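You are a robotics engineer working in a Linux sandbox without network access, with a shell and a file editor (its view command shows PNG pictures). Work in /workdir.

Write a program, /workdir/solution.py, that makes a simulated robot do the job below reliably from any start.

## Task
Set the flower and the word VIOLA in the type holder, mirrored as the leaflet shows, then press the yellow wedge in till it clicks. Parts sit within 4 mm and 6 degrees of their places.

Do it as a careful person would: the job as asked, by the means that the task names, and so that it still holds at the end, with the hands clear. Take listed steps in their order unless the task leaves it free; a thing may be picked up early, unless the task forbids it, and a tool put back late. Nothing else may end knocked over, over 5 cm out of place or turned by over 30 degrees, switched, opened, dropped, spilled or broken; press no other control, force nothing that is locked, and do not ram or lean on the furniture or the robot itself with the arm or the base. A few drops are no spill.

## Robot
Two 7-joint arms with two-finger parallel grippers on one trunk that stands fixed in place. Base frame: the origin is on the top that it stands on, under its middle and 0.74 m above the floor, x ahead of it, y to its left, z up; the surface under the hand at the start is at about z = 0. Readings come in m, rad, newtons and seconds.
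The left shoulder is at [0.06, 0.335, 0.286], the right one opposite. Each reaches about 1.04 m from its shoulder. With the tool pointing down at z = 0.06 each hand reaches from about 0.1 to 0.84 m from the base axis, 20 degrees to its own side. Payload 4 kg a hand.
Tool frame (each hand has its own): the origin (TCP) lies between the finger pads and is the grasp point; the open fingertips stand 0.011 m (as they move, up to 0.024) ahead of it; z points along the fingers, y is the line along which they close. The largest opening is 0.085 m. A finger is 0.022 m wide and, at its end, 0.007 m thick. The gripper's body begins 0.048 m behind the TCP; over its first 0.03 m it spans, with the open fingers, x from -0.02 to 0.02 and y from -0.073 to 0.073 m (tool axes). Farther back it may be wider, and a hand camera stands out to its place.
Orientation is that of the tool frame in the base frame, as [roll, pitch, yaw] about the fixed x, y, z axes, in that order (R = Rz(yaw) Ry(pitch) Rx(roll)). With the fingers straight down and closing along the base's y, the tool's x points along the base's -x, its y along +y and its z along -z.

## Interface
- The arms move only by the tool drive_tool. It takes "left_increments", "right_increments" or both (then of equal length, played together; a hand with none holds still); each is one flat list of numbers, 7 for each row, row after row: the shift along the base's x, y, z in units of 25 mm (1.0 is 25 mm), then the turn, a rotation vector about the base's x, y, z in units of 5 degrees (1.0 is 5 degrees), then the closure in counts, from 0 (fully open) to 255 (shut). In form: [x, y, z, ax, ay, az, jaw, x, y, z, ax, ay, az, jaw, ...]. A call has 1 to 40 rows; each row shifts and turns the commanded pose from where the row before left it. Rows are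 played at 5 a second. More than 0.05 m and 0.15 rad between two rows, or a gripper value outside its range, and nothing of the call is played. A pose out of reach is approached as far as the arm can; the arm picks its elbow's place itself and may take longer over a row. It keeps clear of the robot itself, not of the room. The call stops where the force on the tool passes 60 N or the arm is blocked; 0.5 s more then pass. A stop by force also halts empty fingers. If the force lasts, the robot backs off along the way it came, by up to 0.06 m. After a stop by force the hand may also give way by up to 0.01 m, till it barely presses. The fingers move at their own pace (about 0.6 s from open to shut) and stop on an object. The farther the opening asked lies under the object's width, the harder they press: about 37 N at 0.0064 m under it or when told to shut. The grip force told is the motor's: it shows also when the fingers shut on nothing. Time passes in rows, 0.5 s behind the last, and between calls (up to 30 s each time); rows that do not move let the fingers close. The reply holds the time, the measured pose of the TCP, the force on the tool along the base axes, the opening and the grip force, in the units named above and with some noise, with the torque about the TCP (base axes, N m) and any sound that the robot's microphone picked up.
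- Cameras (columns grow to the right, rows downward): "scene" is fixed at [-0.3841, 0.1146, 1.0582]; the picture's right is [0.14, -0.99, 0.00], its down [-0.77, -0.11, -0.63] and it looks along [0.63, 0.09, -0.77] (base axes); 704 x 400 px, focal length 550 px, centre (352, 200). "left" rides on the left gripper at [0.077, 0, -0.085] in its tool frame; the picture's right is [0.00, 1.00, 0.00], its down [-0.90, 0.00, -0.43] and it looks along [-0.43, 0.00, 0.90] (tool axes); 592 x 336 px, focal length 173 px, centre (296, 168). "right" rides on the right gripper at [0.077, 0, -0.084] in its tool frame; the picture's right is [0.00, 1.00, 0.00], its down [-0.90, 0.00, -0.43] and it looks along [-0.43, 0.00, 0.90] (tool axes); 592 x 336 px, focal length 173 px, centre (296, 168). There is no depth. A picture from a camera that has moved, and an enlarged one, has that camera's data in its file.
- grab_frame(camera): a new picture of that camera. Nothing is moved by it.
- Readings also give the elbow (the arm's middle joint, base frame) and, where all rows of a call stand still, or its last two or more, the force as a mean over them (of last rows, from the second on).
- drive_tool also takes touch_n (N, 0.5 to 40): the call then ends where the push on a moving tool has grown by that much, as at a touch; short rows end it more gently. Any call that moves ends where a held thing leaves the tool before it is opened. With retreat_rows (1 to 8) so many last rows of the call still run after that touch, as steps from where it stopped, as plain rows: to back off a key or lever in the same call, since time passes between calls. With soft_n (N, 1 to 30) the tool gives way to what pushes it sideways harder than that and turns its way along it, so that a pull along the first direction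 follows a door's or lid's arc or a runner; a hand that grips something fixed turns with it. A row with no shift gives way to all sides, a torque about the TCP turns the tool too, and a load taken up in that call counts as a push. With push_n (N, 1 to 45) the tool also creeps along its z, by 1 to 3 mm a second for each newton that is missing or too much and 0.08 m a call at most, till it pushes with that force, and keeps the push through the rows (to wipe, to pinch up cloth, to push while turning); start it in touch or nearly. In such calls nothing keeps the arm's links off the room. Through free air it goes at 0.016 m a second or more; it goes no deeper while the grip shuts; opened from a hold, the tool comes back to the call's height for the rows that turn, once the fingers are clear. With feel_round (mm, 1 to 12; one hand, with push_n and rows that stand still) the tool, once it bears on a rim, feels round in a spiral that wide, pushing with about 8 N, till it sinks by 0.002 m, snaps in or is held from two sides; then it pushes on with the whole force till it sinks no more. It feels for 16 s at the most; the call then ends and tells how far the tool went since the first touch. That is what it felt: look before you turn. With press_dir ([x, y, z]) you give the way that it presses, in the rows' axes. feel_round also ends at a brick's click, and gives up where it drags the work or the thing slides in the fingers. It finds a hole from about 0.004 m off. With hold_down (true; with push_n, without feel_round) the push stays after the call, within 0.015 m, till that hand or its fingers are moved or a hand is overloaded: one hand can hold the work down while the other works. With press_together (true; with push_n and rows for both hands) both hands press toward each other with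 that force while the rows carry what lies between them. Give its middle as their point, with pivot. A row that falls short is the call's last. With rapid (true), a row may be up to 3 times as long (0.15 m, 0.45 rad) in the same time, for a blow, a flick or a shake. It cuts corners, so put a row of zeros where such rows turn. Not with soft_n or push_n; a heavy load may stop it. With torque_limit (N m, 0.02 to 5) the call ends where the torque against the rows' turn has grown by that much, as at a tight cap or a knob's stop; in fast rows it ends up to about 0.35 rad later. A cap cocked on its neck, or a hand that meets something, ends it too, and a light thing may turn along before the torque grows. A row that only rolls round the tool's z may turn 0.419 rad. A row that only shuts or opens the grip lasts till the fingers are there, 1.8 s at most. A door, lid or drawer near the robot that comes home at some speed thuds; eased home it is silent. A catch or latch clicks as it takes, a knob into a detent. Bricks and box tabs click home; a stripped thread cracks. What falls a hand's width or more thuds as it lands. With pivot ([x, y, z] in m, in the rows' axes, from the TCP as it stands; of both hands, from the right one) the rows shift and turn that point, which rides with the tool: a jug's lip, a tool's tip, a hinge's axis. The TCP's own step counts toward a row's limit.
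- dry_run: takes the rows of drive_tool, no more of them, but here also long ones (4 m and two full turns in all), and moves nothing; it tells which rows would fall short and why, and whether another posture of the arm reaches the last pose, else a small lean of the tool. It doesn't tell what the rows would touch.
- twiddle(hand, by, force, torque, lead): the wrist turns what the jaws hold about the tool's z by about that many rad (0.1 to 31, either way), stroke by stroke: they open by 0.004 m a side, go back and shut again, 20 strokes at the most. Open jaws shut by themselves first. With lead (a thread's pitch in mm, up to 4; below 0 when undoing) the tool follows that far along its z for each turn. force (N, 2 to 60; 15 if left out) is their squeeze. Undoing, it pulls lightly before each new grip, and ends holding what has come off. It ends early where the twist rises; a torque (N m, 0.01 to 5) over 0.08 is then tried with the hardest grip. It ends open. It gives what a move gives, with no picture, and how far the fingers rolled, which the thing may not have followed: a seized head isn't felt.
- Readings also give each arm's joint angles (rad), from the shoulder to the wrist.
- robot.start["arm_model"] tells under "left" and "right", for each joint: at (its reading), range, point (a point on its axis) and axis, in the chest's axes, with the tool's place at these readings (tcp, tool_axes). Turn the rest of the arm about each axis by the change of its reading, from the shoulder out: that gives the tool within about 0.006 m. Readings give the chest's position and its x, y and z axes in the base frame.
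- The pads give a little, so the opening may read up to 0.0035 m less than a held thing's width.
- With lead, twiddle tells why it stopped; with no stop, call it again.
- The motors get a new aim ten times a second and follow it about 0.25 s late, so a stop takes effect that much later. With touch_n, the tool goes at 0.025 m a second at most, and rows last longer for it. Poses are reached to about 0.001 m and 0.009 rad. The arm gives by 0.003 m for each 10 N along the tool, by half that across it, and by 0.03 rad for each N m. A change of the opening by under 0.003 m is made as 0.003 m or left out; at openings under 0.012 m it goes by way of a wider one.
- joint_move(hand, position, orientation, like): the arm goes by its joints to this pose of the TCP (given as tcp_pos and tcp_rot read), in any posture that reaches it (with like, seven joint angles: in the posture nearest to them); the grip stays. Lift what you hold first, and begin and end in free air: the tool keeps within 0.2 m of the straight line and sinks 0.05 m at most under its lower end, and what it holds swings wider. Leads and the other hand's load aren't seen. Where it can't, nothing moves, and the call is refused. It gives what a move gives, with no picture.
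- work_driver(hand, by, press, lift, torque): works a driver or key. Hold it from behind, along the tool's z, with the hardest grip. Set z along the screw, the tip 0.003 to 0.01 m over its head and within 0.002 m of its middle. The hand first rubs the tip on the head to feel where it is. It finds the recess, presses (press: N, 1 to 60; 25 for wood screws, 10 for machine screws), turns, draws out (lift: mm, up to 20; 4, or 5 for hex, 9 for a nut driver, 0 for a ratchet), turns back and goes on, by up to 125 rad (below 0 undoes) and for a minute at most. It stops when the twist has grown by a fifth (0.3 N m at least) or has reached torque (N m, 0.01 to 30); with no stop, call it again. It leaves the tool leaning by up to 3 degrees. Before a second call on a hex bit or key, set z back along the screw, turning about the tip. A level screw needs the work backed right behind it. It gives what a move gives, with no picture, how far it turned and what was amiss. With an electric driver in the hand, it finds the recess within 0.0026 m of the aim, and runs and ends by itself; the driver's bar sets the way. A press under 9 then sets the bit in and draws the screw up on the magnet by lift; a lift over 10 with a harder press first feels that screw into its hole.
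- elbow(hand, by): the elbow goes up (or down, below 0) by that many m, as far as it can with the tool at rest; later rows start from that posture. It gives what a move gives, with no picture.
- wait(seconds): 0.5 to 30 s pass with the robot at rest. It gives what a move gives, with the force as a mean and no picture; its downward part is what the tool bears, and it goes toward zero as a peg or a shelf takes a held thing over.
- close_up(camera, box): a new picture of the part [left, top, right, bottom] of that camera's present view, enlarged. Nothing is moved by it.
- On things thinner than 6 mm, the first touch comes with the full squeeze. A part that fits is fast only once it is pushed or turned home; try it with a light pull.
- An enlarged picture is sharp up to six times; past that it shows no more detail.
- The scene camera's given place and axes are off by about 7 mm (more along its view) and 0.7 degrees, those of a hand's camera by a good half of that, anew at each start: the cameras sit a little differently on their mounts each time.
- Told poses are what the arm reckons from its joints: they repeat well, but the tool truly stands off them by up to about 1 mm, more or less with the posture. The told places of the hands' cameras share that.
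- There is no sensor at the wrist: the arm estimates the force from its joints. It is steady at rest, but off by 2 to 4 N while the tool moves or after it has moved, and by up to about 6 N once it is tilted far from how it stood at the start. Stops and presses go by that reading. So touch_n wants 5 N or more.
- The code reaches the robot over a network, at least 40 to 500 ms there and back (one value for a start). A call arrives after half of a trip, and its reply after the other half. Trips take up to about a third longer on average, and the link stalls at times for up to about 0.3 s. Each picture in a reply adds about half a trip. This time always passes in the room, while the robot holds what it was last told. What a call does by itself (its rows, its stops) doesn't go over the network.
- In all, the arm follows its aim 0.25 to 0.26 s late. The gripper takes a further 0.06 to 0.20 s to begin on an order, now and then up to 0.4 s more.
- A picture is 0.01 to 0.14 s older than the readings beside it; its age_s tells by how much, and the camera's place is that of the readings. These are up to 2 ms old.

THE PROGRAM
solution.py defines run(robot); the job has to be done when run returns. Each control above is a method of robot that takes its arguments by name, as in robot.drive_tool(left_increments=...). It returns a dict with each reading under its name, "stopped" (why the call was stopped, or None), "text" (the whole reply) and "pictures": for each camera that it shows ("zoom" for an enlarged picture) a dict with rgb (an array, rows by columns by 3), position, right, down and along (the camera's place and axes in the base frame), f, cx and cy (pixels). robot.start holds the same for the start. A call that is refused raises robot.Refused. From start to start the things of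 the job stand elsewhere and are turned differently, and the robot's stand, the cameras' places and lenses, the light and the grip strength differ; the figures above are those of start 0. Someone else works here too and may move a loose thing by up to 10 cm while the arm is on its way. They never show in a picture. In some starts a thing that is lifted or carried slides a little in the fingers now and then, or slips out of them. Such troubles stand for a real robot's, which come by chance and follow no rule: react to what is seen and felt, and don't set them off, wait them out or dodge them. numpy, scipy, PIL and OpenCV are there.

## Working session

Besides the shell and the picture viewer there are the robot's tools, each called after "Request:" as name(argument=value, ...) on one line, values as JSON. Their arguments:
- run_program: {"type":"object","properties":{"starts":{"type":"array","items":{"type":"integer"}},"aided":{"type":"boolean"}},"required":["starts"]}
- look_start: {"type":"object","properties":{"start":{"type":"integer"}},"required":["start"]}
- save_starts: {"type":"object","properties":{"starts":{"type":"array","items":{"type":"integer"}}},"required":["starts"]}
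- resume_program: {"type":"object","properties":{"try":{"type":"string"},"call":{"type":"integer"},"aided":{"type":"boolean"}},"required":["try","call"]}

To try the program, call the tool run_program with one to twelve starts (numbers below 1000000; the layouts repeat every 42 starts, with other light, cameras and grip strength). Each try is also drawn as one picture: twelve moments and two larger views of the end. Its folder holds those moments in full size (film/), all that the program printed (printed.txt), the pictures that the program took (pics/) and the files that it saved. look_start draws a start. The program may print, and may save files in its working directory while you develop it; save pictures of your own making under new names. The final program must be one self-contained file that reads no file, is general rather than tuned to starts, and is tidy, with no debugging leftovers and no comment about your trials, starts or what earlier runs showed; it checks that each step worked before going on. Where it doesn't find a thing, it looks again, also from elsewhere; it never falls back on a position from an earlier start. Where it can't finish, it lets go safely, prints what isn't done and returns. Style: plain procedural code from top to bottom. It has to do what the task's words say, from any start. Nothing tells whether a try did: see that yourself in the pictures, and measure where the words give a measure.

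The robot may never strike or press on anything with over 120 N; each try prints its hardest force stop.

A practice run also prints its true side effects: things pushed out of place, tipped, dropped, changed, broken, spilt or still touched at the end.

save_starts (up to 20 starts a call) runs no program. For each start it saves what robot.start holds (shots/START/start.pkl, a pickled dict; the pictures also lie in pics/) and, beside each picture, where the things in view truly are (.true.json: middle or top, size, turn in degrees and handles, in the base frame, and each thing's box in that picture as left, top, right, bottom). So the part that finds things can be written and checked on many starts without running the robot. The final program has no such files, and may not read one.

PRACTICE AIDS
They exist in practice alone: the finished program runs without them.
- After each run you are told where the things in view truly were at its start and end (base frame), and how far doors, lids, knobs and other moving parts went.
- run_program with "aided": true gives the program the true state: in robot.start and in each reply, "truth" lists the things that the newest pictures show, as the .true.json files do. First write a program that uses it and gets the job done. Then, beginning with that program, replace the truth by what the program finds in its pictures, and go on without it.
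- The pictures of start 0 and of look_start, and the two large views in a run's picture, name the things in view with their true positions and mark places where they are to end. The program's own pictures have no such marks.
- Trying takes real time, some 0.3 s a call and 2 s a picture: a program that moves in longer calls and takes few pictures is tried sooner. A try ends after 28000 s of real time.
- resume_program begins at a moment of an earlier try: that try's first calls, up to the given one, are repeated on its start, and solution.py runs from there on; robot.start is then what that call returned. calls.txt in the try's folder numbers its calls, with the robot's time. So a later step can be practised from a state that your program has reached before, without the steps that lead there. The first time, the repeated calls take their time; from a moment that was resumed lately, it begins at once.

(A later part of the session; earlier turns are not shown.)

View /workdir/runs/056_start2056/film.png

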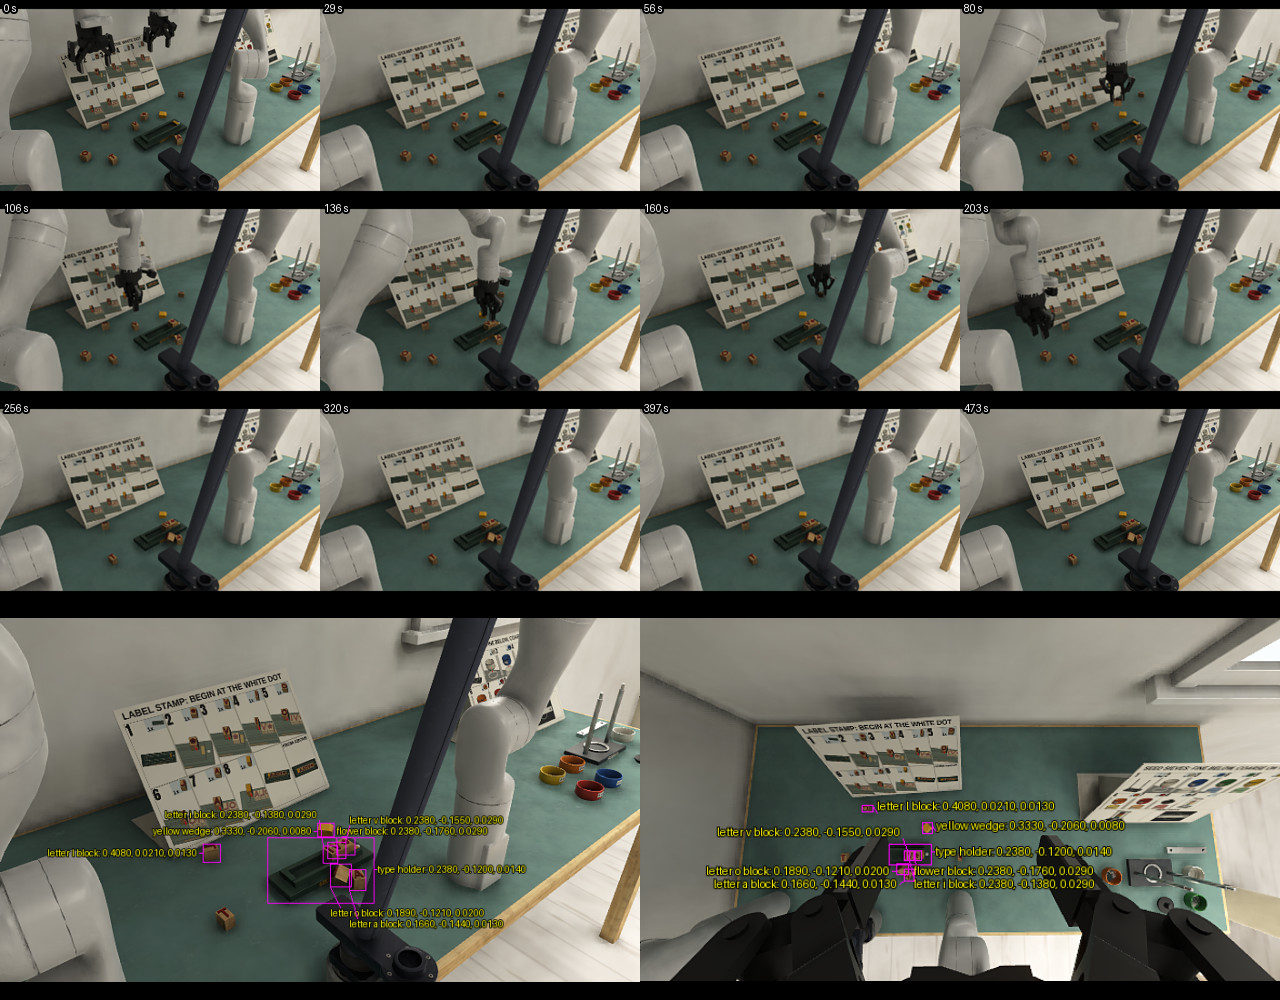

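```bash
cd /workdir; ls runs/056_start2056/pics | grep png | tail -n +42 | tr '\n' ' '; sed -n 118,150p runs/056_start2056/calls.txt | cut -c1-150; cat src/h_plan* src/i_work*
```

```text
148_right.png 149_zoom.png 150_zoom.png 151_zoom.png 152_zoom.png 156_left.png 157_zoom.png 158_zoom.png 159_zoom.png 160_zoom.png 161_zoom.png 165_right.png 166_zoom.png 167_zoom.png 168_zoom.png 169_zoom.png 173_left.png 174_zoom.png 175_zoom.png 176_zoom.png 177_zoom.png 178_zoom.png 182_right.png 183_zoom.png 184_zoom.png 185_zoom.png 186_zoom.png 187_zoom.png 194_zoom.png 198_left.png 199_zoom.png 200_zoom.png 201_zoom.png 202_zoom.png 205_right.png 206_zoom.png 207_zoom.png 208_zoom.png 210_zoom.png 213_left.png 214_zoom.png 215_zoom.png 218_right.png 219_zoom.png 221_zoom.png 224_right.png 225_zoom.png 226_zoom.png 227_zoom.png 228_zoom.png 232_left.png 233_zoom.png 234_zoom.png 238_right.png 239_zoom.png 240_zoom.png 241_zoom.png 242_zoom.png 245_left.png 246_zoom.png 247_zoom.png 249_zoom.png 250_zoom.png 253_right.png 254_zoom.png 255_zoom.png 256_zoom.png 118 243.3 s grab_frame
119 244.3 s close_up
120 245.5 s close_up
121 249.0 s close_up
122 250.4 s close_up
123 256.0 s joint_move
124 257.8 s joint_move
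125 258.4 s grab_frame
126 259.3 s close_up
127 260.7 s close_up
128 263.8 s close_up
129 266.2 s close_up
130 268.5 s close_up
131 271.2 s joint_move
132 272.9 s joint_move
133 273.6 s grab_frame
134 274.6 s close_up
135 275.9 s close_up
136 279.2 s close_up
137 280.7 s close_up
138 286.6 s joint_move
139 288.6 s joint_move
140 289.2 s grab_frame
141 290.3 s close_up
142 291.3 s close_up
143 294.1 s close_up
144 296.1 s close_up
145 298.0 s close_up
146 300.7 s joint_move
147 302.5 s joint_move
148 303.1 s grab_frame
149 304.2 s close_up
150 305.4 s close_up
# ---------------------------------------------------------------- planning a move

def slot_of(name):
    """Where a part is to end, in the holder's frame; the wedge goes into the middle of what is left."""
    face = STOP - sum(2 * HALF[other][0] for other in LINE[:LINE.index(name)])
    return pose_of(position=((face - STOP) / 2 if name == 'wedge' else face - HALF[name][0], 0, FLOOR + HALF[name][2]))


def twins(name, pose):
    """The poses that look the same as this one; of a fallen block the face is not to be relied on."""
    return [pose, pose @ pose_of(about(2, np.pi))] if name in REVERSIBLE or turns_needed(pose) else [pose]


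@lru_cache(maxsize=None)
def grips_of(name):
    """The ways to hold a part, each with the tool's pose in the part's frame.

    The pads stay clear of any face that the part may rest on. In a grip that is to set the part,
    they also stay above the holder's walls and off the neighbour.
    """
    half, grips = HALF[name], []
    for across, angle, flip in product((1, 0, 2), np.arange(0, 360, 10) * DEG, (0, np.pi)):
        rotation = [about(2, 90 * DEG), np.eye(3), about(0, 90 * DEG)][across] @ about(1, angle) @ about(2, flip)
        relief = RELIEF if across == 2 and FACES[name] else 0
        tip, (sin, _, cos) = 6 * MM * rotation[:, 2] + relief / 2 * UP, rotation[:, 2] * [1, 1, -1]
        for down in np.vstack([np.eye(3), -np.eye(3)]):
            if down @ rotation[:, 2] > np.cos(51 * DEG):
                tip -= down * max(tip @ down + PAD * abs(down @ rotation[:, 0]) + 2 * MM - abs(down @ half), 0)
        sets = across == 1 and cos > np.cos(31 * DEG)
        if sets:
            overhang = PAD * cos + 11.5 * MM * max(-sin, 0) / cos + (3 * MM if name == 'wedge' else 1 * MM)
            aside = 0 if name == LINE[0] else min(half[0] - overhang, 0)
            tip = np.array([aside, 0, 12.5 * MM + PAD * abs(sin) - half[2]])
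        pose = pose_of(rotation, tip - TIP * rotation[:, 2])
        pad = apply(pose, grid(np.arange(-10.5, 11), [0], np.arange(-10, 23)).reshape(-1, 3) * MM)
        area = (np.abs(pad) < half).all(1).sum()
        if area > 35:
            grips.append(SimpleNamespace(pose=pose, width=2 * half[across] + relief, sets=sets, blind=False,
                                         cost=max(130 - area, 0) / 80))
    return grips


def suits(grip, pose):
    """Whether a grip comes from above, with level jaws and the camera clear of the table, when the part lies so."""
    camera_side, sideways, upward = pose[2, :3] @ grip.pose[:3, :3]
    return abs(sideways) < 0.1 and -upward > np.cos((53 if camera_side > 0 else 43) * DEG)


def obstacles(name):
    """The holder and all known parts but this one."""
    return [part_solid(*part) for part in known_parts() if part[0] != name] + holder_solids(-1.5 * MM)


def finger_room(name, tool, grip):
    """How near the gripper comes to other things on its way down to a pose, and as it shuts in a blind grip."""
    balls = np.vstack([tool_balls(gap) for gap in [grip.width + PLAY] + [30 * MM, 10 * MM] * grip.blind])
    centres = apply(tool, balls[:, :3]) + np.arange(0, 0.04, 0.006)[:, None, None] * UP
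    return (gaps_to(obstacles(name), centres) - balls[:, 3]).min()


def stance(hand, name, pose, grip):
    """The postures, with their costs, from which a hand can come straight down on a part; or None."""
    low, gap = pose @ grip.pose, grip.width + PLAY
    if any(hand == who and close_to(low, where, 12 * MM, 5 * DEG) for who, where in JOB.barred):
        return None
    room = finger_room(name, low, grip)
    high = postures(hand, above(low)) if room > 1.5 * MM else []
    if len(high) == 0:
        return None
    halfway = settle(hand, high, shifted(low, PLUNGE * UP))[0]
    down, there = settle(hand, halfway, low)
    way = np.vstack([high, halfway, down])
    slack = joint_room(hand, way).reshape(3, -1).min(0)
    free = clearance(hand, way, gap, -1, JOB.parked[other_hand(hand)]).reshape(3, len(high), -1).min((0, 2))
    good = there & (slack > 0.06) & (free > 0) & (np.abs(down - high).max(1) < 0.6)
    lean = np.arccos(np.clip(-low[2, 2], -1, 1)) * (1.5 if low[2, 0] < 0 else 1)
    shoulder, elbow = link_frames(hand, down)[:, (1, 3), 2, 3].T
    costs = (4 * np.maximum(0.3 - slack, 0) + 30 * np.maximum(0.03 - free, 0) - 2 * (elbow - shoulder - 0.42)
             + lean + grip.cost + 150 * max(6 * MM - room, 0) * (not (grip.sets and pose[2, 3] > 0.025)))
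    if not good.any():
        return None
    return SimpleNamespace(hand=hand, grip=grip, pose=pose, joints=high[good], costs=costs[good])


def link(pick, drop):
    """The cheapest move made of a stance to take a part and one to put it down."""
    costs = ((pick.costs + 0.1 * np.abs(pick.joints - joints_of(pick.hand)).sum(1))[:, None] + drop.costs
             + 0.15 * np.abs(pick.joints[:, None] - drop.joints).sum(2))
    i, j = np.unravel_index(costs.argmin(), costs.shape)
    return SimpleNamespace(hand=pick.hand, grip=pick.grip, start=pick.pose, goal=drop.pose, first=pick.joints[i],
                           second=drop.joints[j], cost=costs[i, j], sets=False)


def picks(name, pose, wanted):
    """The stances for taking a part, with the hands and grips that are wanted."""
    for hand, grip, twin in product(HANDS, grips_of(name), twins(name, pose)):
        if (grip.sets or twin is pose) and suits(grip, twin) and wanted(hand, grip):
            yield from filter(None, [stance(hand, name, twin, grip)])


def righter_rests(grip, pose):
    """The ways to put a part down in this grip that leave it nearer to upright than it is."""
    return [turn for turn in resting_turns() if turns_needed(turn) < turns_needed(pose) and suits(grip, turn)]


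def free_spots(name, near):
    """Spots of bare table with room all round, the handiest first."""
    spots = grid(np.arange(0.2, 0.61, 0.05), np.arange(-0.5, 0.51, 0.05), [0]).reshape(-1, 3)
    room = np.min([gaps_to(obstacles(name), spots), on_map(JOB.to_thing, spots) + 0.03,
                   on_map(JOB.to_tall, spots) - 0.05, on_map(JOB.to_edge, spots) - 0.02], 0)
    detour = np.linalg.norm(spots - near, axis=1) + np.linalg.norm(spots - JOB.holder[:3, 3], axis=1)
    costs = detour + 2 * np.abs(spots[:, 0] - 0.38) + 40 * np.maximum(0.07 - room, 0)
    return spots[room > 0.05][np.argsort(costs[room > 0.05])]


def drops(name, pick, rests, spot):
    """The moves that take a part to a spot of the table, resting in one of the given ways."""
    for rest, yaw in product(rests, np.arange(0, 360, 30) * DEG):
        pose = pose_of(about(2, yaw) @ rest, spot + height_of(name, rest) * UP)
        drop = stance(pick.hand, name, pose, pick.grip)
        if drop:
            yield link(pick, drop)


def plan(name):
    """The next move of a part: to its slot if that can be done, else to a spot from where it can go on; or None."""
    def useful(pose):
        if turns_needed(pose):
            return picks(name, pose, lambda hand, grip: righter_rests(grip, pose))
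        return picks(name, pose, lambda hand, grip: seats.get((hand, id(grip))))

    def onward_cost(pick):
        return pick.costs.min() + (0 if turns_needed(pick.pose) else seats[pick.hand, id(pick.grip)].costs.min())

    def rests(pick):
        return righter_rests(pick.grip, start) or [turn for turn in resting_turns() if turn[2] @ pick.pose[2, :3] > 0.9]

    start, slot = JOB.places[name], JOB.holder @ slot_of(name)
    seats = {(hand, id(grip)): stance(hand, name, slot, grip) for hand in HANDS for grip in grips_of(name) if grip.sets}
    if not any(seats.values()):
        return None
    ways = list(useful(start))
    if ways and not turns_needed(start):
        move = min((link(pick, seats[pick.hand, id(pick.grip)]) for pick in ways), key=lambda move: move.cost)
        move.sets = True
        return move
    for ways in (ways, picks(name, start, lambda hand, grip: True)):
        ways, options = sorted(ways, key=lambda pick: pick.costs.min())[:6], []
        for spot in free_spots(name, start[:3, 3])[:50:2]:
            moves = [move for pick in ways for move in drops(name, pick, rests(pick), spot)]
            for move in sorted(moves, key=lambda move: move.cost)[:12]:
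                options += [(move.cost + onward_cost(pick), move) for pick in useful(move.goal)]
            if len({id(move) for _, move in options}) > 12:
                break
        if options:
            return min(options, key=lambda option: option[0])[1]
    return None


def blind_grips(name, pose):
    """Wide grips for a part whose turn is not known, each as deep and as central as the things round it allow.

    The jaws rather shut along the y of the pose; after each miss, the other direction is preferred.
    """
    shifts = sorted(product(range(-12, 13, 3), [0], (-10, -5, -1, 2)), key=lambda shift: abs(shift[0]) + shift[2])
    for quarter, tilt, width in product(range(4), np.arange(-30, 31, 15) * DEG, (45, 36, 28)):
        for shift in shifts:
            tip = pose_of(about(2, quarter * 90 * DEG)) @ pose_of(about(1, np.pi + tilt), np.multiply(shift, MM))
            grip = SimpleNamespace(pose=tip @ pose_of(position=-TIP * UP), width=width * MM, sets=False, blind=True,
                                   cost=(abs(shift[0]) + shift[2] - width) / 8 + 5 * ((quarter + JOB.misses) % 2))
            low, balls = pose @ grip.pose, tool_balls(grip.width + PLAY)
            clear = room_round(apply(low, balls[:, :3]), balls[:, 3], 0).min() > 0
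            if clear and finger_room(name, low, grip) > 1.5 * MM:
                yield grip
                break


def plan_rescue(name):
    """A move that only picks up a part which lies askew, square to the holder or, far from it, the table; or None."""
    middle, table = JOB.places[name][:3, 3], np.column_stack([JOB.back, np.cross(UP, JOB.back), UP])
    pose = pose_of(JOB.holder[:3, :3] if gaps_to(holder_solids(), middle[None]) < 0.04 else table, middle)
    ways = filter(None, (stance(hand, name, pose, grip) for grip in blind_grips(name, pose) for hand in HANDS))
    return min((link(pick, pick) for pick in ways), key=lambda move: move.cost, default=None)
# ---------------------------------------------------------------- handling the parts

def holding():
    """Whether the part is still between the fingers."""
    if JOB.held is None:
        return False
    gap, grip = gap_of(JOB.held.hand), JOB.held.grip
    return (6 * MM if grip.blind else grip.width - 5 * MM) < gap < grip.width + 5 * MM


def approach(hand, posture, low):
    """Take a hand to its posture over a pose; where it cannot get there and down, that pose is barred to it."""
    if park(other_hand(hand)) and travel(hand, posture) and in_reach(hand, low):
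        return True
    if JOB.held is None or holding():
        JOB.barred.append((hand, low))
    return False


def look_again(hand, name):
    """Measure a part and its neighbours anew from close by; tells whether the part is still there."""
    JOB.earlier = {name: JOB.places.pop(name)}
    middle = JOB.earlier[name][:3, 3]
    near = {other: JOB.places.pop(other) for other, pose in list(JOB.places.items())
            if np.linalg.norm(pose[:3, 3] - middle) < 0.065}
    view = look_at(hand, middle, 0.17)
    if on_holder(middle):
        refit_holder(view)
        identify_on_line(view, name)
    identify_round(view, middle, 0.07)
    JOB.places = {**near, **JOB.places}
    return name in JOB.places


def grip_pose(name, move):
    """Where the tool is to take a part, going by the last look; None if the part lies otherwise than was thought."""
    pose = min(twins(name, JOB.places[name]), key=lambda twin: apart(twin, move.start)[1])
    as_thought = close_to(pose, move.start, *((5 * MM, np.inf) if move.grip.blind else (12 * MM, 10 * DEG)))
    low = (move.start if move.grip.blind else pose) @ move.grip.pose
    return low if as_thought and finger_room(name, low, move.grip) > 1 * MM else None


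def take(name, move):
    """Pick a part up as planned; tells whether that was done. A grip that misses or keeps being put off is barred."""
    hand, gap, planned = move.hand, move.grip.width + PLAY, move.start @ move.grip.pose
    set_jaws(hand, gap)
    if not approach(hand, move.first, planned):
        return False
    low = grip_pose(name, move) if look_again(hand, name) else None
    JOB.surprises = JOB.surprises + 1 if low is None else 0
    if JOB.surprises > 3:
        JOB.barred.append((hand, planned))
    if low is None:
        return False
    drive(hand, shifted(low, PLUNGE * UP))
    if drive(hand, low, 5 * MM, touch_n=7) < 3 * MM:
        set_jaws(hand, 0)
        JOB.held = SimpleNamespace(hand=hand, name=name, grip=move.grip, pose=np.linalg.inv(move.grip.pose))
    JOB.misses = 0 if holding() else JOB.misses + 1
    if holding():
        del JOB.places[name]
    else:
        JOB.barred.append((hand, low))
        JOB.held = None
        set_jaws(hand, gap)
    retreat(hand, low)
    return holding()


def measure_held():
    """See how the held part sits between the pads, since it may have slid or turned."""
    held = JOB.held
    taken = tool_pose(held.hand) @ np.linalg.inv(held.grip.pose)
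    view = look_at(held.hand, taken[:3, 3], 0.085)
    slips = grid(np.arange(-6, 6.1, 0.5) * MM, np.arange(-4, 14.1, 0.5) * MM, np.arange(-24, 25, 3) * DEG)
    aside, down, turn = slips.reshape(-1, 3).T
    hinge = view.tool[:3, 1]
    trials = pose_of(Rotation.from_rotvec(np.outer(turn, hinge)).as_matrix() @ taken[:3, :3],
                     taken[:3, 3] + np.outer(aside, np.cross(hinge, UP)) - np.outer(down, UP))
    handicaps = np.abs(aside) / (1.2 * MM) + np.abs(down) / (3 * MM) + np.abs(turn) / (5 * DEG)
    edges, blur = visible_edges(view, held.name, taken), 0.4 * MM / pixel_size(view, taken[:3, 3])
    held.pose = between(view.tool, best_on_edges(view, edges, trials, blur, handicaps))
    JOB.share = agreement(view, held.name, view.tool @ held.pose), between(taken, view.tool @ held.pose)


def lower(goal):
    """Bring the held part straight down to a pose until it bears on something; tells how far above the pose it is."""
    hand, low = JOB.held.hand, goal @ np.linalg.inv(JOB.held.pose)
    drive(hand, shifted(low, PLUNGE * UP))
    if holding():
        drive(hand, shifted(low, -9 * MM * UP), 3 * MM, touch_n=6)
    return tool_pose(hand)[2, 3] - low[2, 3]


def release():
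    """Open the jaws a little and lift the hand clear."""
    hand = JOB.held.hand
    set_jaws(hand, JOB.held.grip.width + PLAY)
    JOB.held = None
    retreat(hand, JOB.aims[hand])


def set_down(move):
    """Put the held part on the table as planned; tells whether that was done."""
    name = JOB.held.name
    if not approach(move.hand, move.second, move.goal @ move.grip.pose) or not holding():
        return False
    if not move.grip.blind:
        measure_held()
    height = lower(move.goal)
    if holding() and height < 20 * MM:
        release()
        if not move.grip.blind:
            JOB.places[name] = move.goal
        return True
    if holding():
        JOB.barred.append((move.hand, move.goal @ move.grip.pose))
    retreat(move.hand, move.goal @ move.grip.pose)
    return False


def put_aside():
    """Put the held part on any free spot of the table."""
    hand, name, grip = JOB.held.hand, JOB.held.name, JOB.held.grip
    here = SimpleNamespace(hand=hand, grip=grip, pose=None, joints=joints_of(hand)[None], costs=np.zeros(1))
    rests = sorted((turn for turn in resting_turns() if suits(grip, turn)), key=lambda turn: turn[2] @ grip.pose[:3, 2])
    for spot in free_spots(name, tool_pose(hand)[:3, 3]):
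        move = min(drops(name, here, rests[:1], spot), key=lambda move: move.cost, default=None)
        if not holding() or (move and set_down(move)):
            return


def check_holder(hand, point):
    """Measure the holder anew, from above a point of it; tells whether it is where it was."""
    return refit_holder(look_at(hand, point + 0.03 * tool_pose(hand)[:3, 0], 0.42))


def slide_home(hand):
    """Slide the held block along the channel; tells whether it came up against its neighbour or the stop."""
    drive(hand, shifted(tool_pose(hand), 0.7 * MM * UP))
    beyond = shifted(JOB.aims[hand], (STANDOFF + 10 * MM) * JOB.holder[:3, 0])
    return drive(hand, beyond, 1 * MM, touch_n=6) > 2.5 * MM


def seat(move):
    """Lower the held part into the channel and slide it up to its neighbour; tells whether it was left there."""
    hand, name, slot = move.hand, JOB.held.name, slot_of(JOB.held.name)
    if not approach(hand, move.second, move.goal @ move.grip.pose):
        return False
    standoff = 0 if name == 'wedge' else STANDOFF
    for nudge in np.array([(0, 0, 0), (-1, 0, 0), (0, 1, 0), (0, -1, 0), (1, 0, 0)]) * 1.5 * MM:
        if not holding():
            return False
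        measure_held()
        if not check_holder(hand, move.goal[:3, 3]):
            JOB.doubt = True
            return False
        tips = apply(np.linalg.inv(JOB.held.pose), np.array([(-PAD, 0, TIP), (PAD, 0, TIP)]))
        if tips[:, 2].min() + HALF[name][2] < 8 * MM or (JOB.set and tips[:, 0].max() > HALF[name][0] + 3 * MM):
            return False
        JOB.clicked = False
        height = lower(JOB.holder @ shifted(slot, nudge - (standoff, 0, 0)))
        lowered = holding() and height < (8 * MM if name == 'wedge' else 5.5 * MM)
        if lowered and (name == 'wedge' or slide_home(hand)):
            release()
            return True
        retreat(hand, move.goal @ move.grip.pose)
        if lowered:
            break
    JOB.barred.append((hand, move.goal @ move.grip.pose))
    JOB.doubt = True
    return False


def offset_of(view, name, least):
    """How far a block is seen off its slot, along and across the channel.

    It is infinite if the block is turned round, or if less than the given share of it shows the right colour.
    """
    slot, line = JOB.holder @ slot_of(name), JOB.set
    guesses = [(name, slot @ pose_of(about(2, turn))) for turn in ([0] if name in REVERSIBLE else [0, np.pi])]
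    JOB.set = [other for other in line if other != name]
    pose = matches(view, slot[:3, 3], guesses, 6 * MM, 0.3 * MM)[0][2]
    JOB.set = line
    seen_top, due_top = (apply(either, HALF[name] * UP)[0] for either in (pose, slot))
    offset = (on_plane(view, project(view, seen_top), due_top) - due_top) @ slot[:3, :2]
    JOB.share = agreement(view, name, pose), *(offset / MM)
    return offset if agreement(view, name, pose) > least and apart(slot, pose)[1] < 1 else np.full(2, np.inf)


def seen_set(view, name, least):
    """Whether a picture shows a part in its slot.

    The holder's place along the channel is first taken from the block before it, or from the first block itself.
    """
    along = offset_of(view, LINE[max(LINE.index(name) - 1, 0)], least)[0]
    if np.isfinite(along):
        JOB.holder = shifted(JOB.holder, along * JOB.holder[:3, 0])
    if name == 'wedge':
        slot = JOB.holder @ slot_of(name)
        top = apply(slot, grid((-5, 0, 5), (-11, 0, 11), [15]).reshape(-1, 3) * MM)
        JOB.share = sample(materials(view) == YELLOW, project(view, top)).mean(), spill(view, slot), 0
        return sample(materials(view) == YELLOW, project(view, top)).mean() > 0.85 and spill(view, slot) < 0.1
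    return np.abs(offset_of(view, name, least)).max() < 3.3 * MM


def inspect():
    """Look at the line from above; gives those of the parts set so far that are not seen in their slots."""
    wrong = list(JOB.set)
    for view in lookouts():
        close = look_at(view.hand, JOB.holder[:3, 3], 0.3)
        if refit_holder(close):
            wrong = [name for name in wrong if not seen_set(close, name, 0.4)]
        if not wrong:
            break
    return wrong


def review():
    """After a mishap at the holder, find it anew and take back the last blocks that are no longer in place."""
    if not any(find_holder(view) for view in lookouts()):
        raise Trouble('the type holder is not to be seen')
    wrong = inspect()
    while JOB.set and JOB.set[-1] in wrong:
        JOB.set.pop()
    JOB.doubt = False


def pressing_pose(hand, point):
    """The pose in which the shut fingers touch a point; upright if there is room, since a corner can tip the wedge."""
    now = JOB.aims[hand][:3, :3]
    upright = Rotation.align_vectors([-UP], [now[:, 2]])[0].as_matrix() @ now
    for rotation in (upright, now):
        lowest = TIP * rotation[:, 2] - PAD * np.clip(10 * rotation[2, 0], -1, 1) * rotation[:, 0]
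        low = pose_of(rotation, point - lowest)
        high = settle(hand, joints_of(hand)[None], above(low))[0]
        down, there = settle(hand, high, low)
        way = np.vstack([high, down])
        free = clearance(hand, way, gap_of(hand), -1, JOB.parked[other_hand(hand)]).min() > 0
        if there[0] and free and joint_room(hand, way).min() > 0.06 and in_reach(hand, low):
            break
    return low


def press_wedge(hand):
    """Press on the wedge with the shut fingers, harder each time, for as long as it is seen to stand in its slot.

    Tells whether it clicked. The spots pressed lie towards the line, which keeps the wedge from tipping.
    """
    gap = gap_of(hand)
    for force, along in ((20, 1), (26, 4), (32, 2), (40, 5)):
        spot = apply(JOB.holder @ slot_of('wedge'), np.array([along * MM, 0, HALF['wedge'][2]]))[0]
        low = pressing_pose(hand, spot)
        set_jaws(hand, 0)
        drive(hand, shifted(low, 0.01 * UP))
        drive(hand, shifted(low, -0.025 * UP), 2 * MM, touch_n=force)
        retreat(hand, low)
        set_jaws(hand, gap)
        if JOB.clicked:
            return True
        if not (check_holder(hand, spot) and seen_set(look_at(hand, spot, 0.16), 'wedge', 0.65)):
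            JOB.doubt = True
            return False
    raise Trouble('the wedge did not click')


def next_move(name):
    """A planned move for a part that lies flat on the table, else a rescue; or None."""
    if on_holder(JOB.places[name][:3, 3]):
        return plan_rescue(name)
    if JOB.misses > 1:
        return plan_rescue(name) or plan(name)
    return plan(name) or plan_rescue(name)


def set_line():
    """Move part after part, each as often as needed, till all are seen in their slots and the wedge has clicked."""
    hand, relooks = None, 4
    for _ in range(60):
        if JOB.doubt:
            review()
        name = LINE[len(JOB.set)]
        search(name, hand)
        move = next_move(name)
        if move is None:
            if not relooks:
                raise Trouble(f'the {name} cannot be reached')
            hand, relooks, JOB.barred = None, relooks - 1, []
            del JOB.places[name]
            continue
        hand = move.hand
        if take(name, move):
            if move.grip.blind:
                JOB.doubt = True
            elif not move.sets:
                set_down(move)
            elif seat(move) and seen_set(look_at(hand, move.goal[:3, 3], 0.16), name, 0.65):
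                if name != 'wedge' or press_wedge(hand):
                    JOB.set.append(name)
        if holding():
            put_aside()
        if len(JOB.set) == len(LINE):
            return
        if holding() or JOB.reading['t'] > PATIENCE:
            break
        if JOB.held:
            print(f'The {name} slipped out of the fingers and is sought again.')
        JOB.held = None
    raise Trouble(f'the {name} could not be set')


def let_go():
    """Put down whatever is still held and take both hands away."""
    if holding():
        put_aside()
    if holding():
        hand = JOB.held.hand
        drive(hand, shifted(JOB.aims[hand], -JOB.aims[hand][2, 3] * UP), 5 * MM, touch_n=6)
        release()
    for hand in HANDS + HANDS:
        park(hand)
    for hand in HANDS:
        set_jaws(hand, OPEN)


def begin(robot):
    """Set up what is known before anything has been seen."""
    start = robot.start
    JOB.robot, JOB.reading = robot, start
    JOB.arms = {hand: read_arm(start['arm_model'][hand], start['chest position']) for hand in HANDS}
    JOB.aims = {hand: tool_pose(hand) for hand in HANDS}
    JOB.parked = {hand: robot_solids(hand, PARK) for hand in HANDS}
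    JOB.closure, JOB.mounts, JOB.tints = dict.fromkeys(HANDS, 0), dict.fromkeys(HANDS, MOUNT), {}
    JOB.to_wall, JOB.to_tall, JOB.back = np.ones(CELLS), -np.ones(CELLS), np.zeros(3)
    JOB.holder, JOB.places, JOB.earlier, JOB.set, JOB.held = None, {}, {}, [], None
    JOB.barred, JOB.misses, JOB.surprises, JOB.doubt, JOB.clicked = [], 0, 0, False, False


def run(robot):
    """Survey the table, set the line, press the wedge in, check the result and take the hands away."""
    begin(robot)
    try:
        survey()
        set_line()
        wrong = inspect()
        print('Not seen in place: ' + ', '.join(wrong) if wrong else 'The line is set and the wedge has clicked.')
    except (Trouble, robot.Refused) as trouble:
        print(f'Not done, because {trouble}. Still to set: {", ".join(LINE[len(JOB.set):]) or "nothing"}.')
    let_go()
```

```bash
cd /workdir; cat src/a_head* src/e_parts*; cat t60.py; cat v1.py
```

```text
"""Sets the flower and the word VIOLA in the type holder, mirrored, and locks the line with the wedge.

The hand cameras are calibrated on their own finger pads and survey the table. Then one part after
the other is taken, measured in the hand, lowered into the channel and slid up to its neighbour.
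A part that cannot go there in one move (it lies on its side, as the wedge does, or no grip suits
both places) is first set down on a free spot of the table and taken again. A part that has slipped
out of the fingers or was moved is sought anew, also on the holder, and goes the same way.

Poses are 4 x 4 matrices and lengths are in metres. The holder's x points to its white dot and its
y to the top of the letters. A part's frame lies in the middle of its body and, once the part is
set, has the holder's axes.
"""
from functools import lru_cache
from itertools import product
from types import SimpleNamespace

import cv2
import numpy as np
from scipy import ndimage
from scipy.spatial import ConvexHull
from scipy.spatial.transform import Rotation

MM, DEG = 0.001, np.pi / 180
UP = np.array([0.0, 0.0, 1.0])

# The parts: the line from the white dot on, the sizes (with the spare letters), the raised faces.
LINE = ('flower', 'V', 'I', 'O', 'L', 'A', 'wedge')
WIDTHS = {'flower': 22, 'V': 21, 'I': 12, 'O': 23, 'L': 17, 'A': 21.5, 'T': 19, 'F': 16}
HALF = {name: np.array([width / 2, 14, 12]) * MM for name, width in WIDTHS.items()}
HALF['wedge'] = np.array([8, 14, 15]) * MM
REVERSIBLE = ('I', 'O', 'wedge')
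RELIEF, STROKE, BEVEL = 3 * MM, 3.5 * MM, 0.25 * MM
FACES = {
    'flower': [[(5.6 * np.sin(a) + 1.2 * np.sin(b), 5.6 * np.cos(a) + 1.2 * np.cos(b))
                for b in np.arange(5) * 90 * DEG] + [(0, 0)] for a in np.arange(5) * 72 * DEG],
    'V': [[(-6.3, 9), (0, -9.2), (6.3, 9)]],
    'I': [[(0, -9), (0, 9)]],
    'O': [[(7.7 * np.cos(a), 8.65 * np.sin(a)) for a in np.arange(17) * 22.5 * DEG]],
    'L': [[(4.7, 9), (4.7, -8.6), (-5, -8.6)]],
    'A': [[(-6.5, -9), (0, 9.2), (6.5, -9)], [(-4, -4.1), (4, -4.1)]],
    'T': [[(-6, 8.6), (6, 8.6)], [(0, 8.6), (0, -9)]],
    'F': [[(4.2, -9), (4.2, 8.6), (-4.6, 8.6)], [(4.2, 0), (-2.3, 0)]],
    'wedge': [],
}

# The holder: the channel's floor, the top of its walls, the face of its brass stop.
FLOOR, RIM, STOP = 16 * MM, 27 * MM, 67 * MM

# The robot. Balls (x, y, z, radius in the tool frame) wrap the gripper; a finger's y counts from its pad.
HANDS = ('left', 'right')
OPEN, TIP, PAD = 85.1 * MM, 23.5 * MM, 11 * MM
FINGER_BALLS = np.array([(x, y, z, r) for x in (-7, 0, 7) for y, z, r in ((3.5, 19, 5), (5, 11, 6), (6, 2, 7))]
                        + [(0, 6, -10, 13), (0, 13, -24, 17), (0, 22, -48, 21), (0, 30, -73, 22)]) * MM
BODY_BALLS = np.array([(0, 0, -72, 32), (81, 0, -99, 20), (55, 0, -115, 12), (-40, 0, -100, 26), (56, 22, -150, 26),
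                       (56, -22, -150, 26)] + [(0, 0, z, 42) for z in (-115, -150, -190, -230, -270)]) * MM
PARK = np.array([0, -0.3, 0, 1.2, 0, 1.7, 0])
LOOKOUTS = np.array([[0, -0.1, 0, 1.35, 0, 1.9, 0], [0.7, -0.1, 0, 1.7, 0, 1.7, 0], [-0.5, -0.2, 0, 1.7, 0, 1.8, 0],
                     [0.5, 0.1, 0, 1.6, 0, 2.0, 1.5], [0.3, -0.2, 0, 1.9, 0, 1.6, -1.5]])
MOUNT = np.array([[0, -0.9026, -0.4305, 0.077], [1, 0, 0, 0], [0, -0.4305, 0.9026, -0.085], [0, 0, 0, 1]])

# Handling: the height of the look before each descent, the height from which that goes straight down,
# the play of the open jaws, and the gap left to the neighbour when a block is lowered.
HOVER, PLUNGE, PLAY, STANDOFF = 80 * MM, 33 * MM, 9 * MM, 6 * MM

# The time in seconds after which no further attempt is begun.
PATIENCE = 2000

# The map of the room, the heights of what stands in it, and how far at least the leaflet leans back.
CELL, CORNER, CELLS = 0.01, np.array([-1.0, -1.5]), (240, 300)
LOW_THINGS, TALL_THINGS, LEAN = 0.066, 0.28, 0.45

# What a pixel can show, and how well that (columns) suits what should be there (rows).
TABLE, WOOD, RED, YELLOW, OTHER = range(5)
WARM = (WOOD, RED, YELLOW)
LIKENESS = np.array([[1, 0, -1, 0, 0.5], [0, 1, -0.5, 0, 0.5], [-5, -9, 10, -9, 0.5], [0, 0.5, -1, 1, 0.5]])

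JOB = SimpleNamespace()


class Trouble(Exception):
    """The job cannot go on."""


# ---------------------------------------------------------------- geometry

def about(axis, angle):
    """Rotation matrices about the x, y or z axis (0, 1, 2), for one angle or an array of them."""
    cos, sin = np.cos(angle), np.sin(angle)
    matrix = np.zeros(np.shape(angle) + (3, 3))
    i, j = (axis + 1) % 3, (axis + 2) % 3
    matrix[..., axis, axis], matrix[..., i, i], matrix[..., j, j] = 1, cos, cos
    matrix[..., i, j], matrix[..., j, i] = -sin, sin
    return matrix


def pose_of(rotation=np.eye(3), position=(0, 0, 0)):
    pose = np.zeros(np.broadcast_shapes(np.shape(rotation)[:-2], np.shape(position)[:-1]) + (4, 4))
    pose[..., :3, :3], pose[..., :3, 3], pose[..., 3, 3] = rotation, position, 1
    return pose


def twist(offset):
    """The pose of a shift and a rotation vector, given as six numbers."""
    return pose_of(Rotation.from_rotvec(offset[3:]).as_matrix(), offset[:3])


def shifted(pose, shift):
    return pose_of(pose[:3, :3], pose[:3, 3] + shift)


def apply(pose, points):
    return points @ pose[..., :3, :3].swapaxes(-1, -2) + pose[..., None, :3, 3]


def between(first, second):
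    """The second pose as seen from the first."""
    return np.linalg.inv(first) @ second


def apart(first, second):
    """The distance and the angle between two poses."""
    change = between(first, second)
    return np.linalg.norm(change[:3, 3]), Rotation.from_matrix(change[:3, :3]).magnitude()


def close_to(first, second, distance, angle):
    return np.less(apart(first, second), (distance, angle)).all()


def grid(*axes):
    return np.stack(np.meshgrid(*axes, indexing='ij'), -1)


def solid(pose, half, rounding=0.0):
    """A box with rounded edges; with a half size of zero across, it is a rod or a ball."""
    return np.linalg.inv(pose), np.array(half, float), rounding


def gaps_to(solids, points):
    """The distance from each point to the nearest of the solids."""
    nearest = np.full(points.shape[:-1], np.inf)
    for inverse, half, rounding in solids:
        outside = np.maximum(np.abs(apply(inverse, points)) - half, 0)
        nearest = np.minimum(nearest, np.linalg.norm(outside, axis=-1) - rounding)
    return nearest


# ---------------------------------------------------------------- recognising the parts

@lru_cache(maxsize=None)
def model_of(name):
    """A part's corners, faces and edges, and the outlines of its raised face."""
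    x, y, z = HALF[name]
    rings = [(5 * MM, 12.4 * MM, -z), (x, y, -8 * MM), (x, y, z)] if name == 'wedge' else [(x, y, -z), (x, y, z)]
    rings = np.array(rings)[:, None] * [(1, 1, 1), (-1, 1, 1), (-1, -1, 1), (1, -1, 1)]
    rings -= BEVEL * np.sign(rings)
    corners = rings.reshape(-1, 3)
    ends = [(ring[i - 1], ring[i]) for ring in rings for i in range(4)] + list(zip(corners, corners[4:]))
    face = np.zeros((300, 300), np.uint8)
    for stroke in FACES[name]:
        cv2.polylines(face, [np.int32(np.array(stroke) * 10 + 150)], False, 1, round(STROKE / MM * 10))
    outlines = [(cv2.approxPolyDP(outline, 2, True)[:, 0] - 150) * 0.1 * MM
                for outline in cv2.findContours(face, cv2.RETR_LIST, cv2.CHAIN_APPROX_NONE)[0]]
    relief = [[np.column_stack([outline, np.full(len(outline), z + height)]) for outline in outlines]
              for height in (RELIEF / 3, RELIEF)]
    strokes = (np.argwhere(cv2.erode(face, disc(10)))[:, ::-1] - 150) * 0.1 * MM
    strokes = np.column_stack([strokes, np.full(len(strokes), z + RELIEF)])[::len(strokes) // 8 + 1]
    edges = np.concatenate([pieces(a, b, int(np.linalg.norm(b - a) / (7 * MM)) + 1) for a, b in ends])
    return SimpleNamespace(corners=corners, faces=ConvexHull(corners).equations, edges=edges, relief=relief,
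                           strokes=strokes, points=np.vstack([corners, *relief[1]]))


def height_of(name, rotation):
    """How far a part's middle lies above its lowest point."""
    return -(model_of(name).points @ rotation[2]).min()


def turns_needed(pose):
    """How many quarter turns a part is from standing upright."""
    return round(1 - pose[2, 2])


def part_solid(name, pose):
    relief = 0 if name == 'wedge' else RELIEF / 2
    return solid(pose @ pose_of(position=relief * UP), HALF[name] + relief * UP)


def sketch(canvas, view, name, pose):
    """Draw the materials that a part would show; in the channel, the walls hide its foot."""
    def pixels(points):
        return np.int32((project(view, np.maximum(apply(pose, points), lowest)) - 0.5) * 16)

    in_channel = np.less(np.abs(between(JOB.holder, pose)[:2, 3]), (STOP, 5 * MM)).all()
    model, lowest = model_of(name), (-np.inf, -np.inf, RIM * in_channel)
    body = [([cv2.convexHull(pixels(model.corners))], YELLOW if name == 'wedge' else WOOD)]
    relief = [([pixels(outline) for outline in layer], RED) for layer in model.relief if layer]
    face_in_view = between(pose, view.pose)[2, 3] > HALF[name][2]
    for outlines, material in body + relief if face_in_view else relief + body:
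        cv2.fillPoly(canvas, outlines, material, shift=4)
    return canvas


def known_parts():
    """The parts whose places are known, loose or set."""
    return [*JOB.places.items(), *((name, JOB.holder @ slot_of(name)) for name in JOB.set)]


def sketch_known(canvas, view):
    """Draw the brass stop and the known parts, the nearest last."""
    brass = apply(JOB.holder, grid((STOP, 80 * MM), (-15 * MM, 15 * MM), (FLOOR, RIM)).reshape(-1, 3))
    cv2.fillPoly(canvas, [cv2.convexHull(np.int32(project(view, brass)))], YELLOW)
    for name, pose in sorted(known_parts(), key=lambda part: -apart(view.pose, part[1])[0]):
        if between(view.pose, pose)[2, 3] > 0.04:
            sketch(canvas, view, name, pose)
    return canvas


def matches(view, point, guesses, reach, grain):
    """Shift each guess (name, pose) across the line of sight till its colours suit the picture best.

    Gives (score, name, pose), the best first. What the known parts explain is no gain to a guess.
    """
    eye, margin = view.pose[:3, 3], int(reach / grain)
    rotation = Rotation.align_vectors([point - eye], [view.pose[:3, 2]])[0].as_matrix() @ view.pose[:3, :3]
    size = 2 * (int(0.028 / grain) + margin)
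    patch = SimpleNamespace(pose=pose_of(rotation, eye), f=np.linalg.norm(point - eye) / grain,
                            centre=np.full(2, size / 2))
    steps = (np.arange(size) + 0.5 - size / 2) * grain
    pixels = project(view, point + grid(steps, steps)[..., ::-1] @ rotation[:, :2].T) - 0.5
    seen = ndimage.map_coordinates(materials(view), [pixels[..., 1], pixels[..., 0]], order=0, cval=OTHER)
    behind = sketch_known(np.zeros((size, size), np.uint8), patch)
    gains = np.float32(LIKENESS[1:, seen] - LIKENESS[behind, seen]).transpose(1, 2, 0) * grain ** 2
    found = []
    for name, pose in guesses:
        drawn = sketch(np.zeros_like(behind), patch, name, pose)[margin:size - margin, margin:size - margin]
        scores = cv2.matchTemplate(gains, np.eye(4, 3, -1, np.float32)[drawn], cv2.TM_CCORR)
        _, score, _, place = cv2.minMaxLoc(scores, disc(margin))
        found.append((score, name, shifted(pose, rotation[:, :2] @ (np.array(place) - margin) * grain)))
    return sorted(found, key=lambda match: -match[0])


def agreement(view, name, pose):
    """The share of a part's body, and of its raised face, that shows the right colour; the lesser of the two."""
    drawn, seen = sketch(np.zeros(view.rgb.shape[:2], np.uint8), view, name, pose), materials(view)
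    sliver = (0.15 if turns_needed(pose) else 0.05) * np.count_nonzero(drawn)
    shown = [material for material in WARM if (drawn == material).sum() > sliver]
    return min((np.mean(seen[drawn == material] == material) for material in shown), default=0)


def spill(view, pose):
    """The share of yellow in a band round the wedge, which is high if the thing there is larger than the wedge."""
    drawn, size = sketch(np.zeros(view.rgb.shape[:2], np.uint8), view, 'wedge', pose), pixel_size(view, pose[:3, 3])
    distance = ndimage.distance_transform_edt(drawn == 0) * size
    band = (distance > 2.5 * MM) & (distance < 8 * MM)
    return np.count_nonzero(materials(view)[band] == YELLOW) / max(band.sum(), 1)


def in_sight(view, points, solids):
    """Which of the points are hidden neither by the solids nor by the known parts or the fingers."""
    pad = gap_of(view.hand) / 2 / MM
    gripper = [((0, pad + 8, 4), (11, 7, 19)), ((0, pad + 24, -40), (20, 22, 25)), ((0, 30, -90), (20, 30, 43))]
    solids = solids + [solid(pose, HALF[name] - BEVEL) for name, pose in known_parts()] + [
        solid(view.tool @ pose_of(position=np.multiply(middle, (1, side, 1)) * MM), np.multiply(half, MM))
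        for (middle, half), side in product(gripper, (-1, 1))]
    rays = view.pose[:3, 3] - points
    rays /= np.linalg.norm(rays, axis=1, keepdims=True)
    return gaps_to(solids, points[:, None] + rays[:, None] * np.arange(1, 110, 2)[:, None] * MM).min(1) > 0


def visible_edges(view, name, pose):
    """Those of a part's edges that the camera can see."""
    model = model_of(name)
    middles = model.edges.mean(1)
    nudged = middles + 1e-3 * (between(pose, view.pose)[:3, 3] - middles)
    outside = (nudged @ model.faces[:, :3].T + model.faces[:, 3]).max(1) > 0.01 * MM
    return model.edges[outside & in_sight(view, apply(pose, middles), holder_solids())]


def fit_part(view, name, pose, spread):
    """Lay a part's edges on the picture's."""
    edges = visible_edges(view, name, pose)
    if len(edges) < 4:
        return pose, 0
    return fit_edges(view, edges, pose, spread, 1.5 * MM / pixel_size(view, pose[:3, 3]))


def favour(name, pose):
    """A fallen part can look alike in different ways of lying, so the way in which it was last seen gets a bonus."""
    if name in JOB.earlier and turns_needed(pose) and close_to(pose, JOB.earlier[name], 12 * MM, 15 * DEG):
        return (110 * (name != 'wedge') + 30 * JOB.surprises) * MM ** 2
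    return 0


def recognise(view, point, kinds, level=0.0):
    """Which of the kinds (name, resting turn) lies on a level near the point, and how: (score, name, pose)."""
    def resting(name, rotation, through):
        return pose_of(rotation, on_plane(view, project(view, through), (level + height_of(name, rotation)) * UP))

    guesses = [(name, resting(name, rotation, point)) for name, rest in kinds
               for rotation in about(2, np.arange(0, 360, 10) * DEG) @ rest]
    found, best = matches(view, point, guesses, 12 * MM, 0.7 * MM), []
    for _, name, pose in sorted(found, key=lambda match: -match[0] - favour(*match[1:])):
        if len(best) < 5 and all(name != old or apart(pose, where)[1] > 25 * DEG for old, where in best):
            best.append((name, resting(name, pose[:3, :3], pose[:3, 3])))
    fitted = []
    for name, pose in best:
        upward = np.abs(pose[2, :3])
        pose, share = fit_part(view, name, pose, np.r_[3 * MM * (1 - upward), 0.1 * upward])
        score = matches(view, best[0][1][:3, 3], [(name, pose)], 1 * MM, 0.25 * MM)[0][0]
        fitted.append((score + 200 * MM ** 2 * share + favour(name, pose), name, pose))
    return max(fitted, key=lambda fit: fit[0])
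from v1 import *
import json
from PIL import Image
L=restore('045_start2029'); v0=[v for v in L if v.name=='48r'][0]; setctx(v0)
j=json.load(open('runs/043_start2029/pics/271_zoom.json')); rgb=np.array(Image.open('runs/043_start2029/pics/271_zoom.png').convert('RGB'))
axes=np.column_stack([j['right'],j['down'],j['along']]); R=Rotation.from_matrix(axes@MOUNT[:3,:3].T).as_matrix()
tool=pose_of(R,np.array(j['position'])-R@np.array([0.077,0,-0.084])); print(tool[:3,3],v0.tool[:3,3])
v=SimpleNamespace(hand='right',rgb=rgb,tool=tool,pose=tool@JOB.mounts['right'],f=j['f'],centre=np.array([j['cx'],j['cy']]))
H=JOB.holder.copy(); ims=[]
for w in (v0,v):
    for d in (-3,-2,-1,0,1,2,3):
        JOB.holder=shifted(H,d*MM*H[:3,0]); print(d,offset_of(w,'A',0.65)*1000,np.round(JOB.share,2))
    JOB.holder=H
    im=draw(w,'A',H@slot_of('A'),z=1); ims+= [draw(w,'wedge',H@slot_of('wedge'),im,z=1), np.uint8([[0,90,90],[220,180,120],[200,0,0],[255,255,0],[90,90,90]])[materials(w)]]
montage(ims,2,'m.png')
from t3 import *
def setctx(v):
    for k,x in v.ctx.items(): setattr(JOB,k,pickle.loads(pickle.dumps(x)))
    JOB.reading=dict(v.reading)
def draw(v,name,pose,im=None,z=2,col=(0,0,255),gain=1.3):
    if im is None: im=cv2.resize(np.clip(v.rgb*gain,0,255).astype(np.uint8),None,fx=z,fy=z,interpolation=cv2.INTER_CUBIC)
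    m=model_of(name)
    for e in project(v,apply(pose,m.edges.reshape(-1,3))).reshape(-1,2,2): cv2.line(im,*[tuple(np.int32((p*z-0.5)*16)) for p in e],col,1,shift=4)
    for o in m.relief[1]: cv2.polylines(im,[np.int32((project(v,apply(pose,o))*z-0.5)*16)],True,col,1,shift=4)
    return im
if __name__=='__main__':
    L=restore(sys.argv[1]); ims=[]
    for i,v in enumerate(L):
        if v.who=='measure_held' and len(ims)<4:
            h=v.ctx['held']; h2=L[i+1].ctx['held']; print(v.rgb.shape,v.f)
            im=draw(v,h.name,v.tool@h.pose,z=1,col=(0,255,0)); ims.append(draw(v,h.name,v.tool@h2.pose,im,z=1))
    montage(ims,2,'m.png')
    ims=[]
    for i,v in enumerate(L):
        if v.who=='check_holder' and len(ims)<6: ims.append(hov(v,L[i+1].ctx['holder'],z=1))
    montage(ims,2,'m2.png')
```

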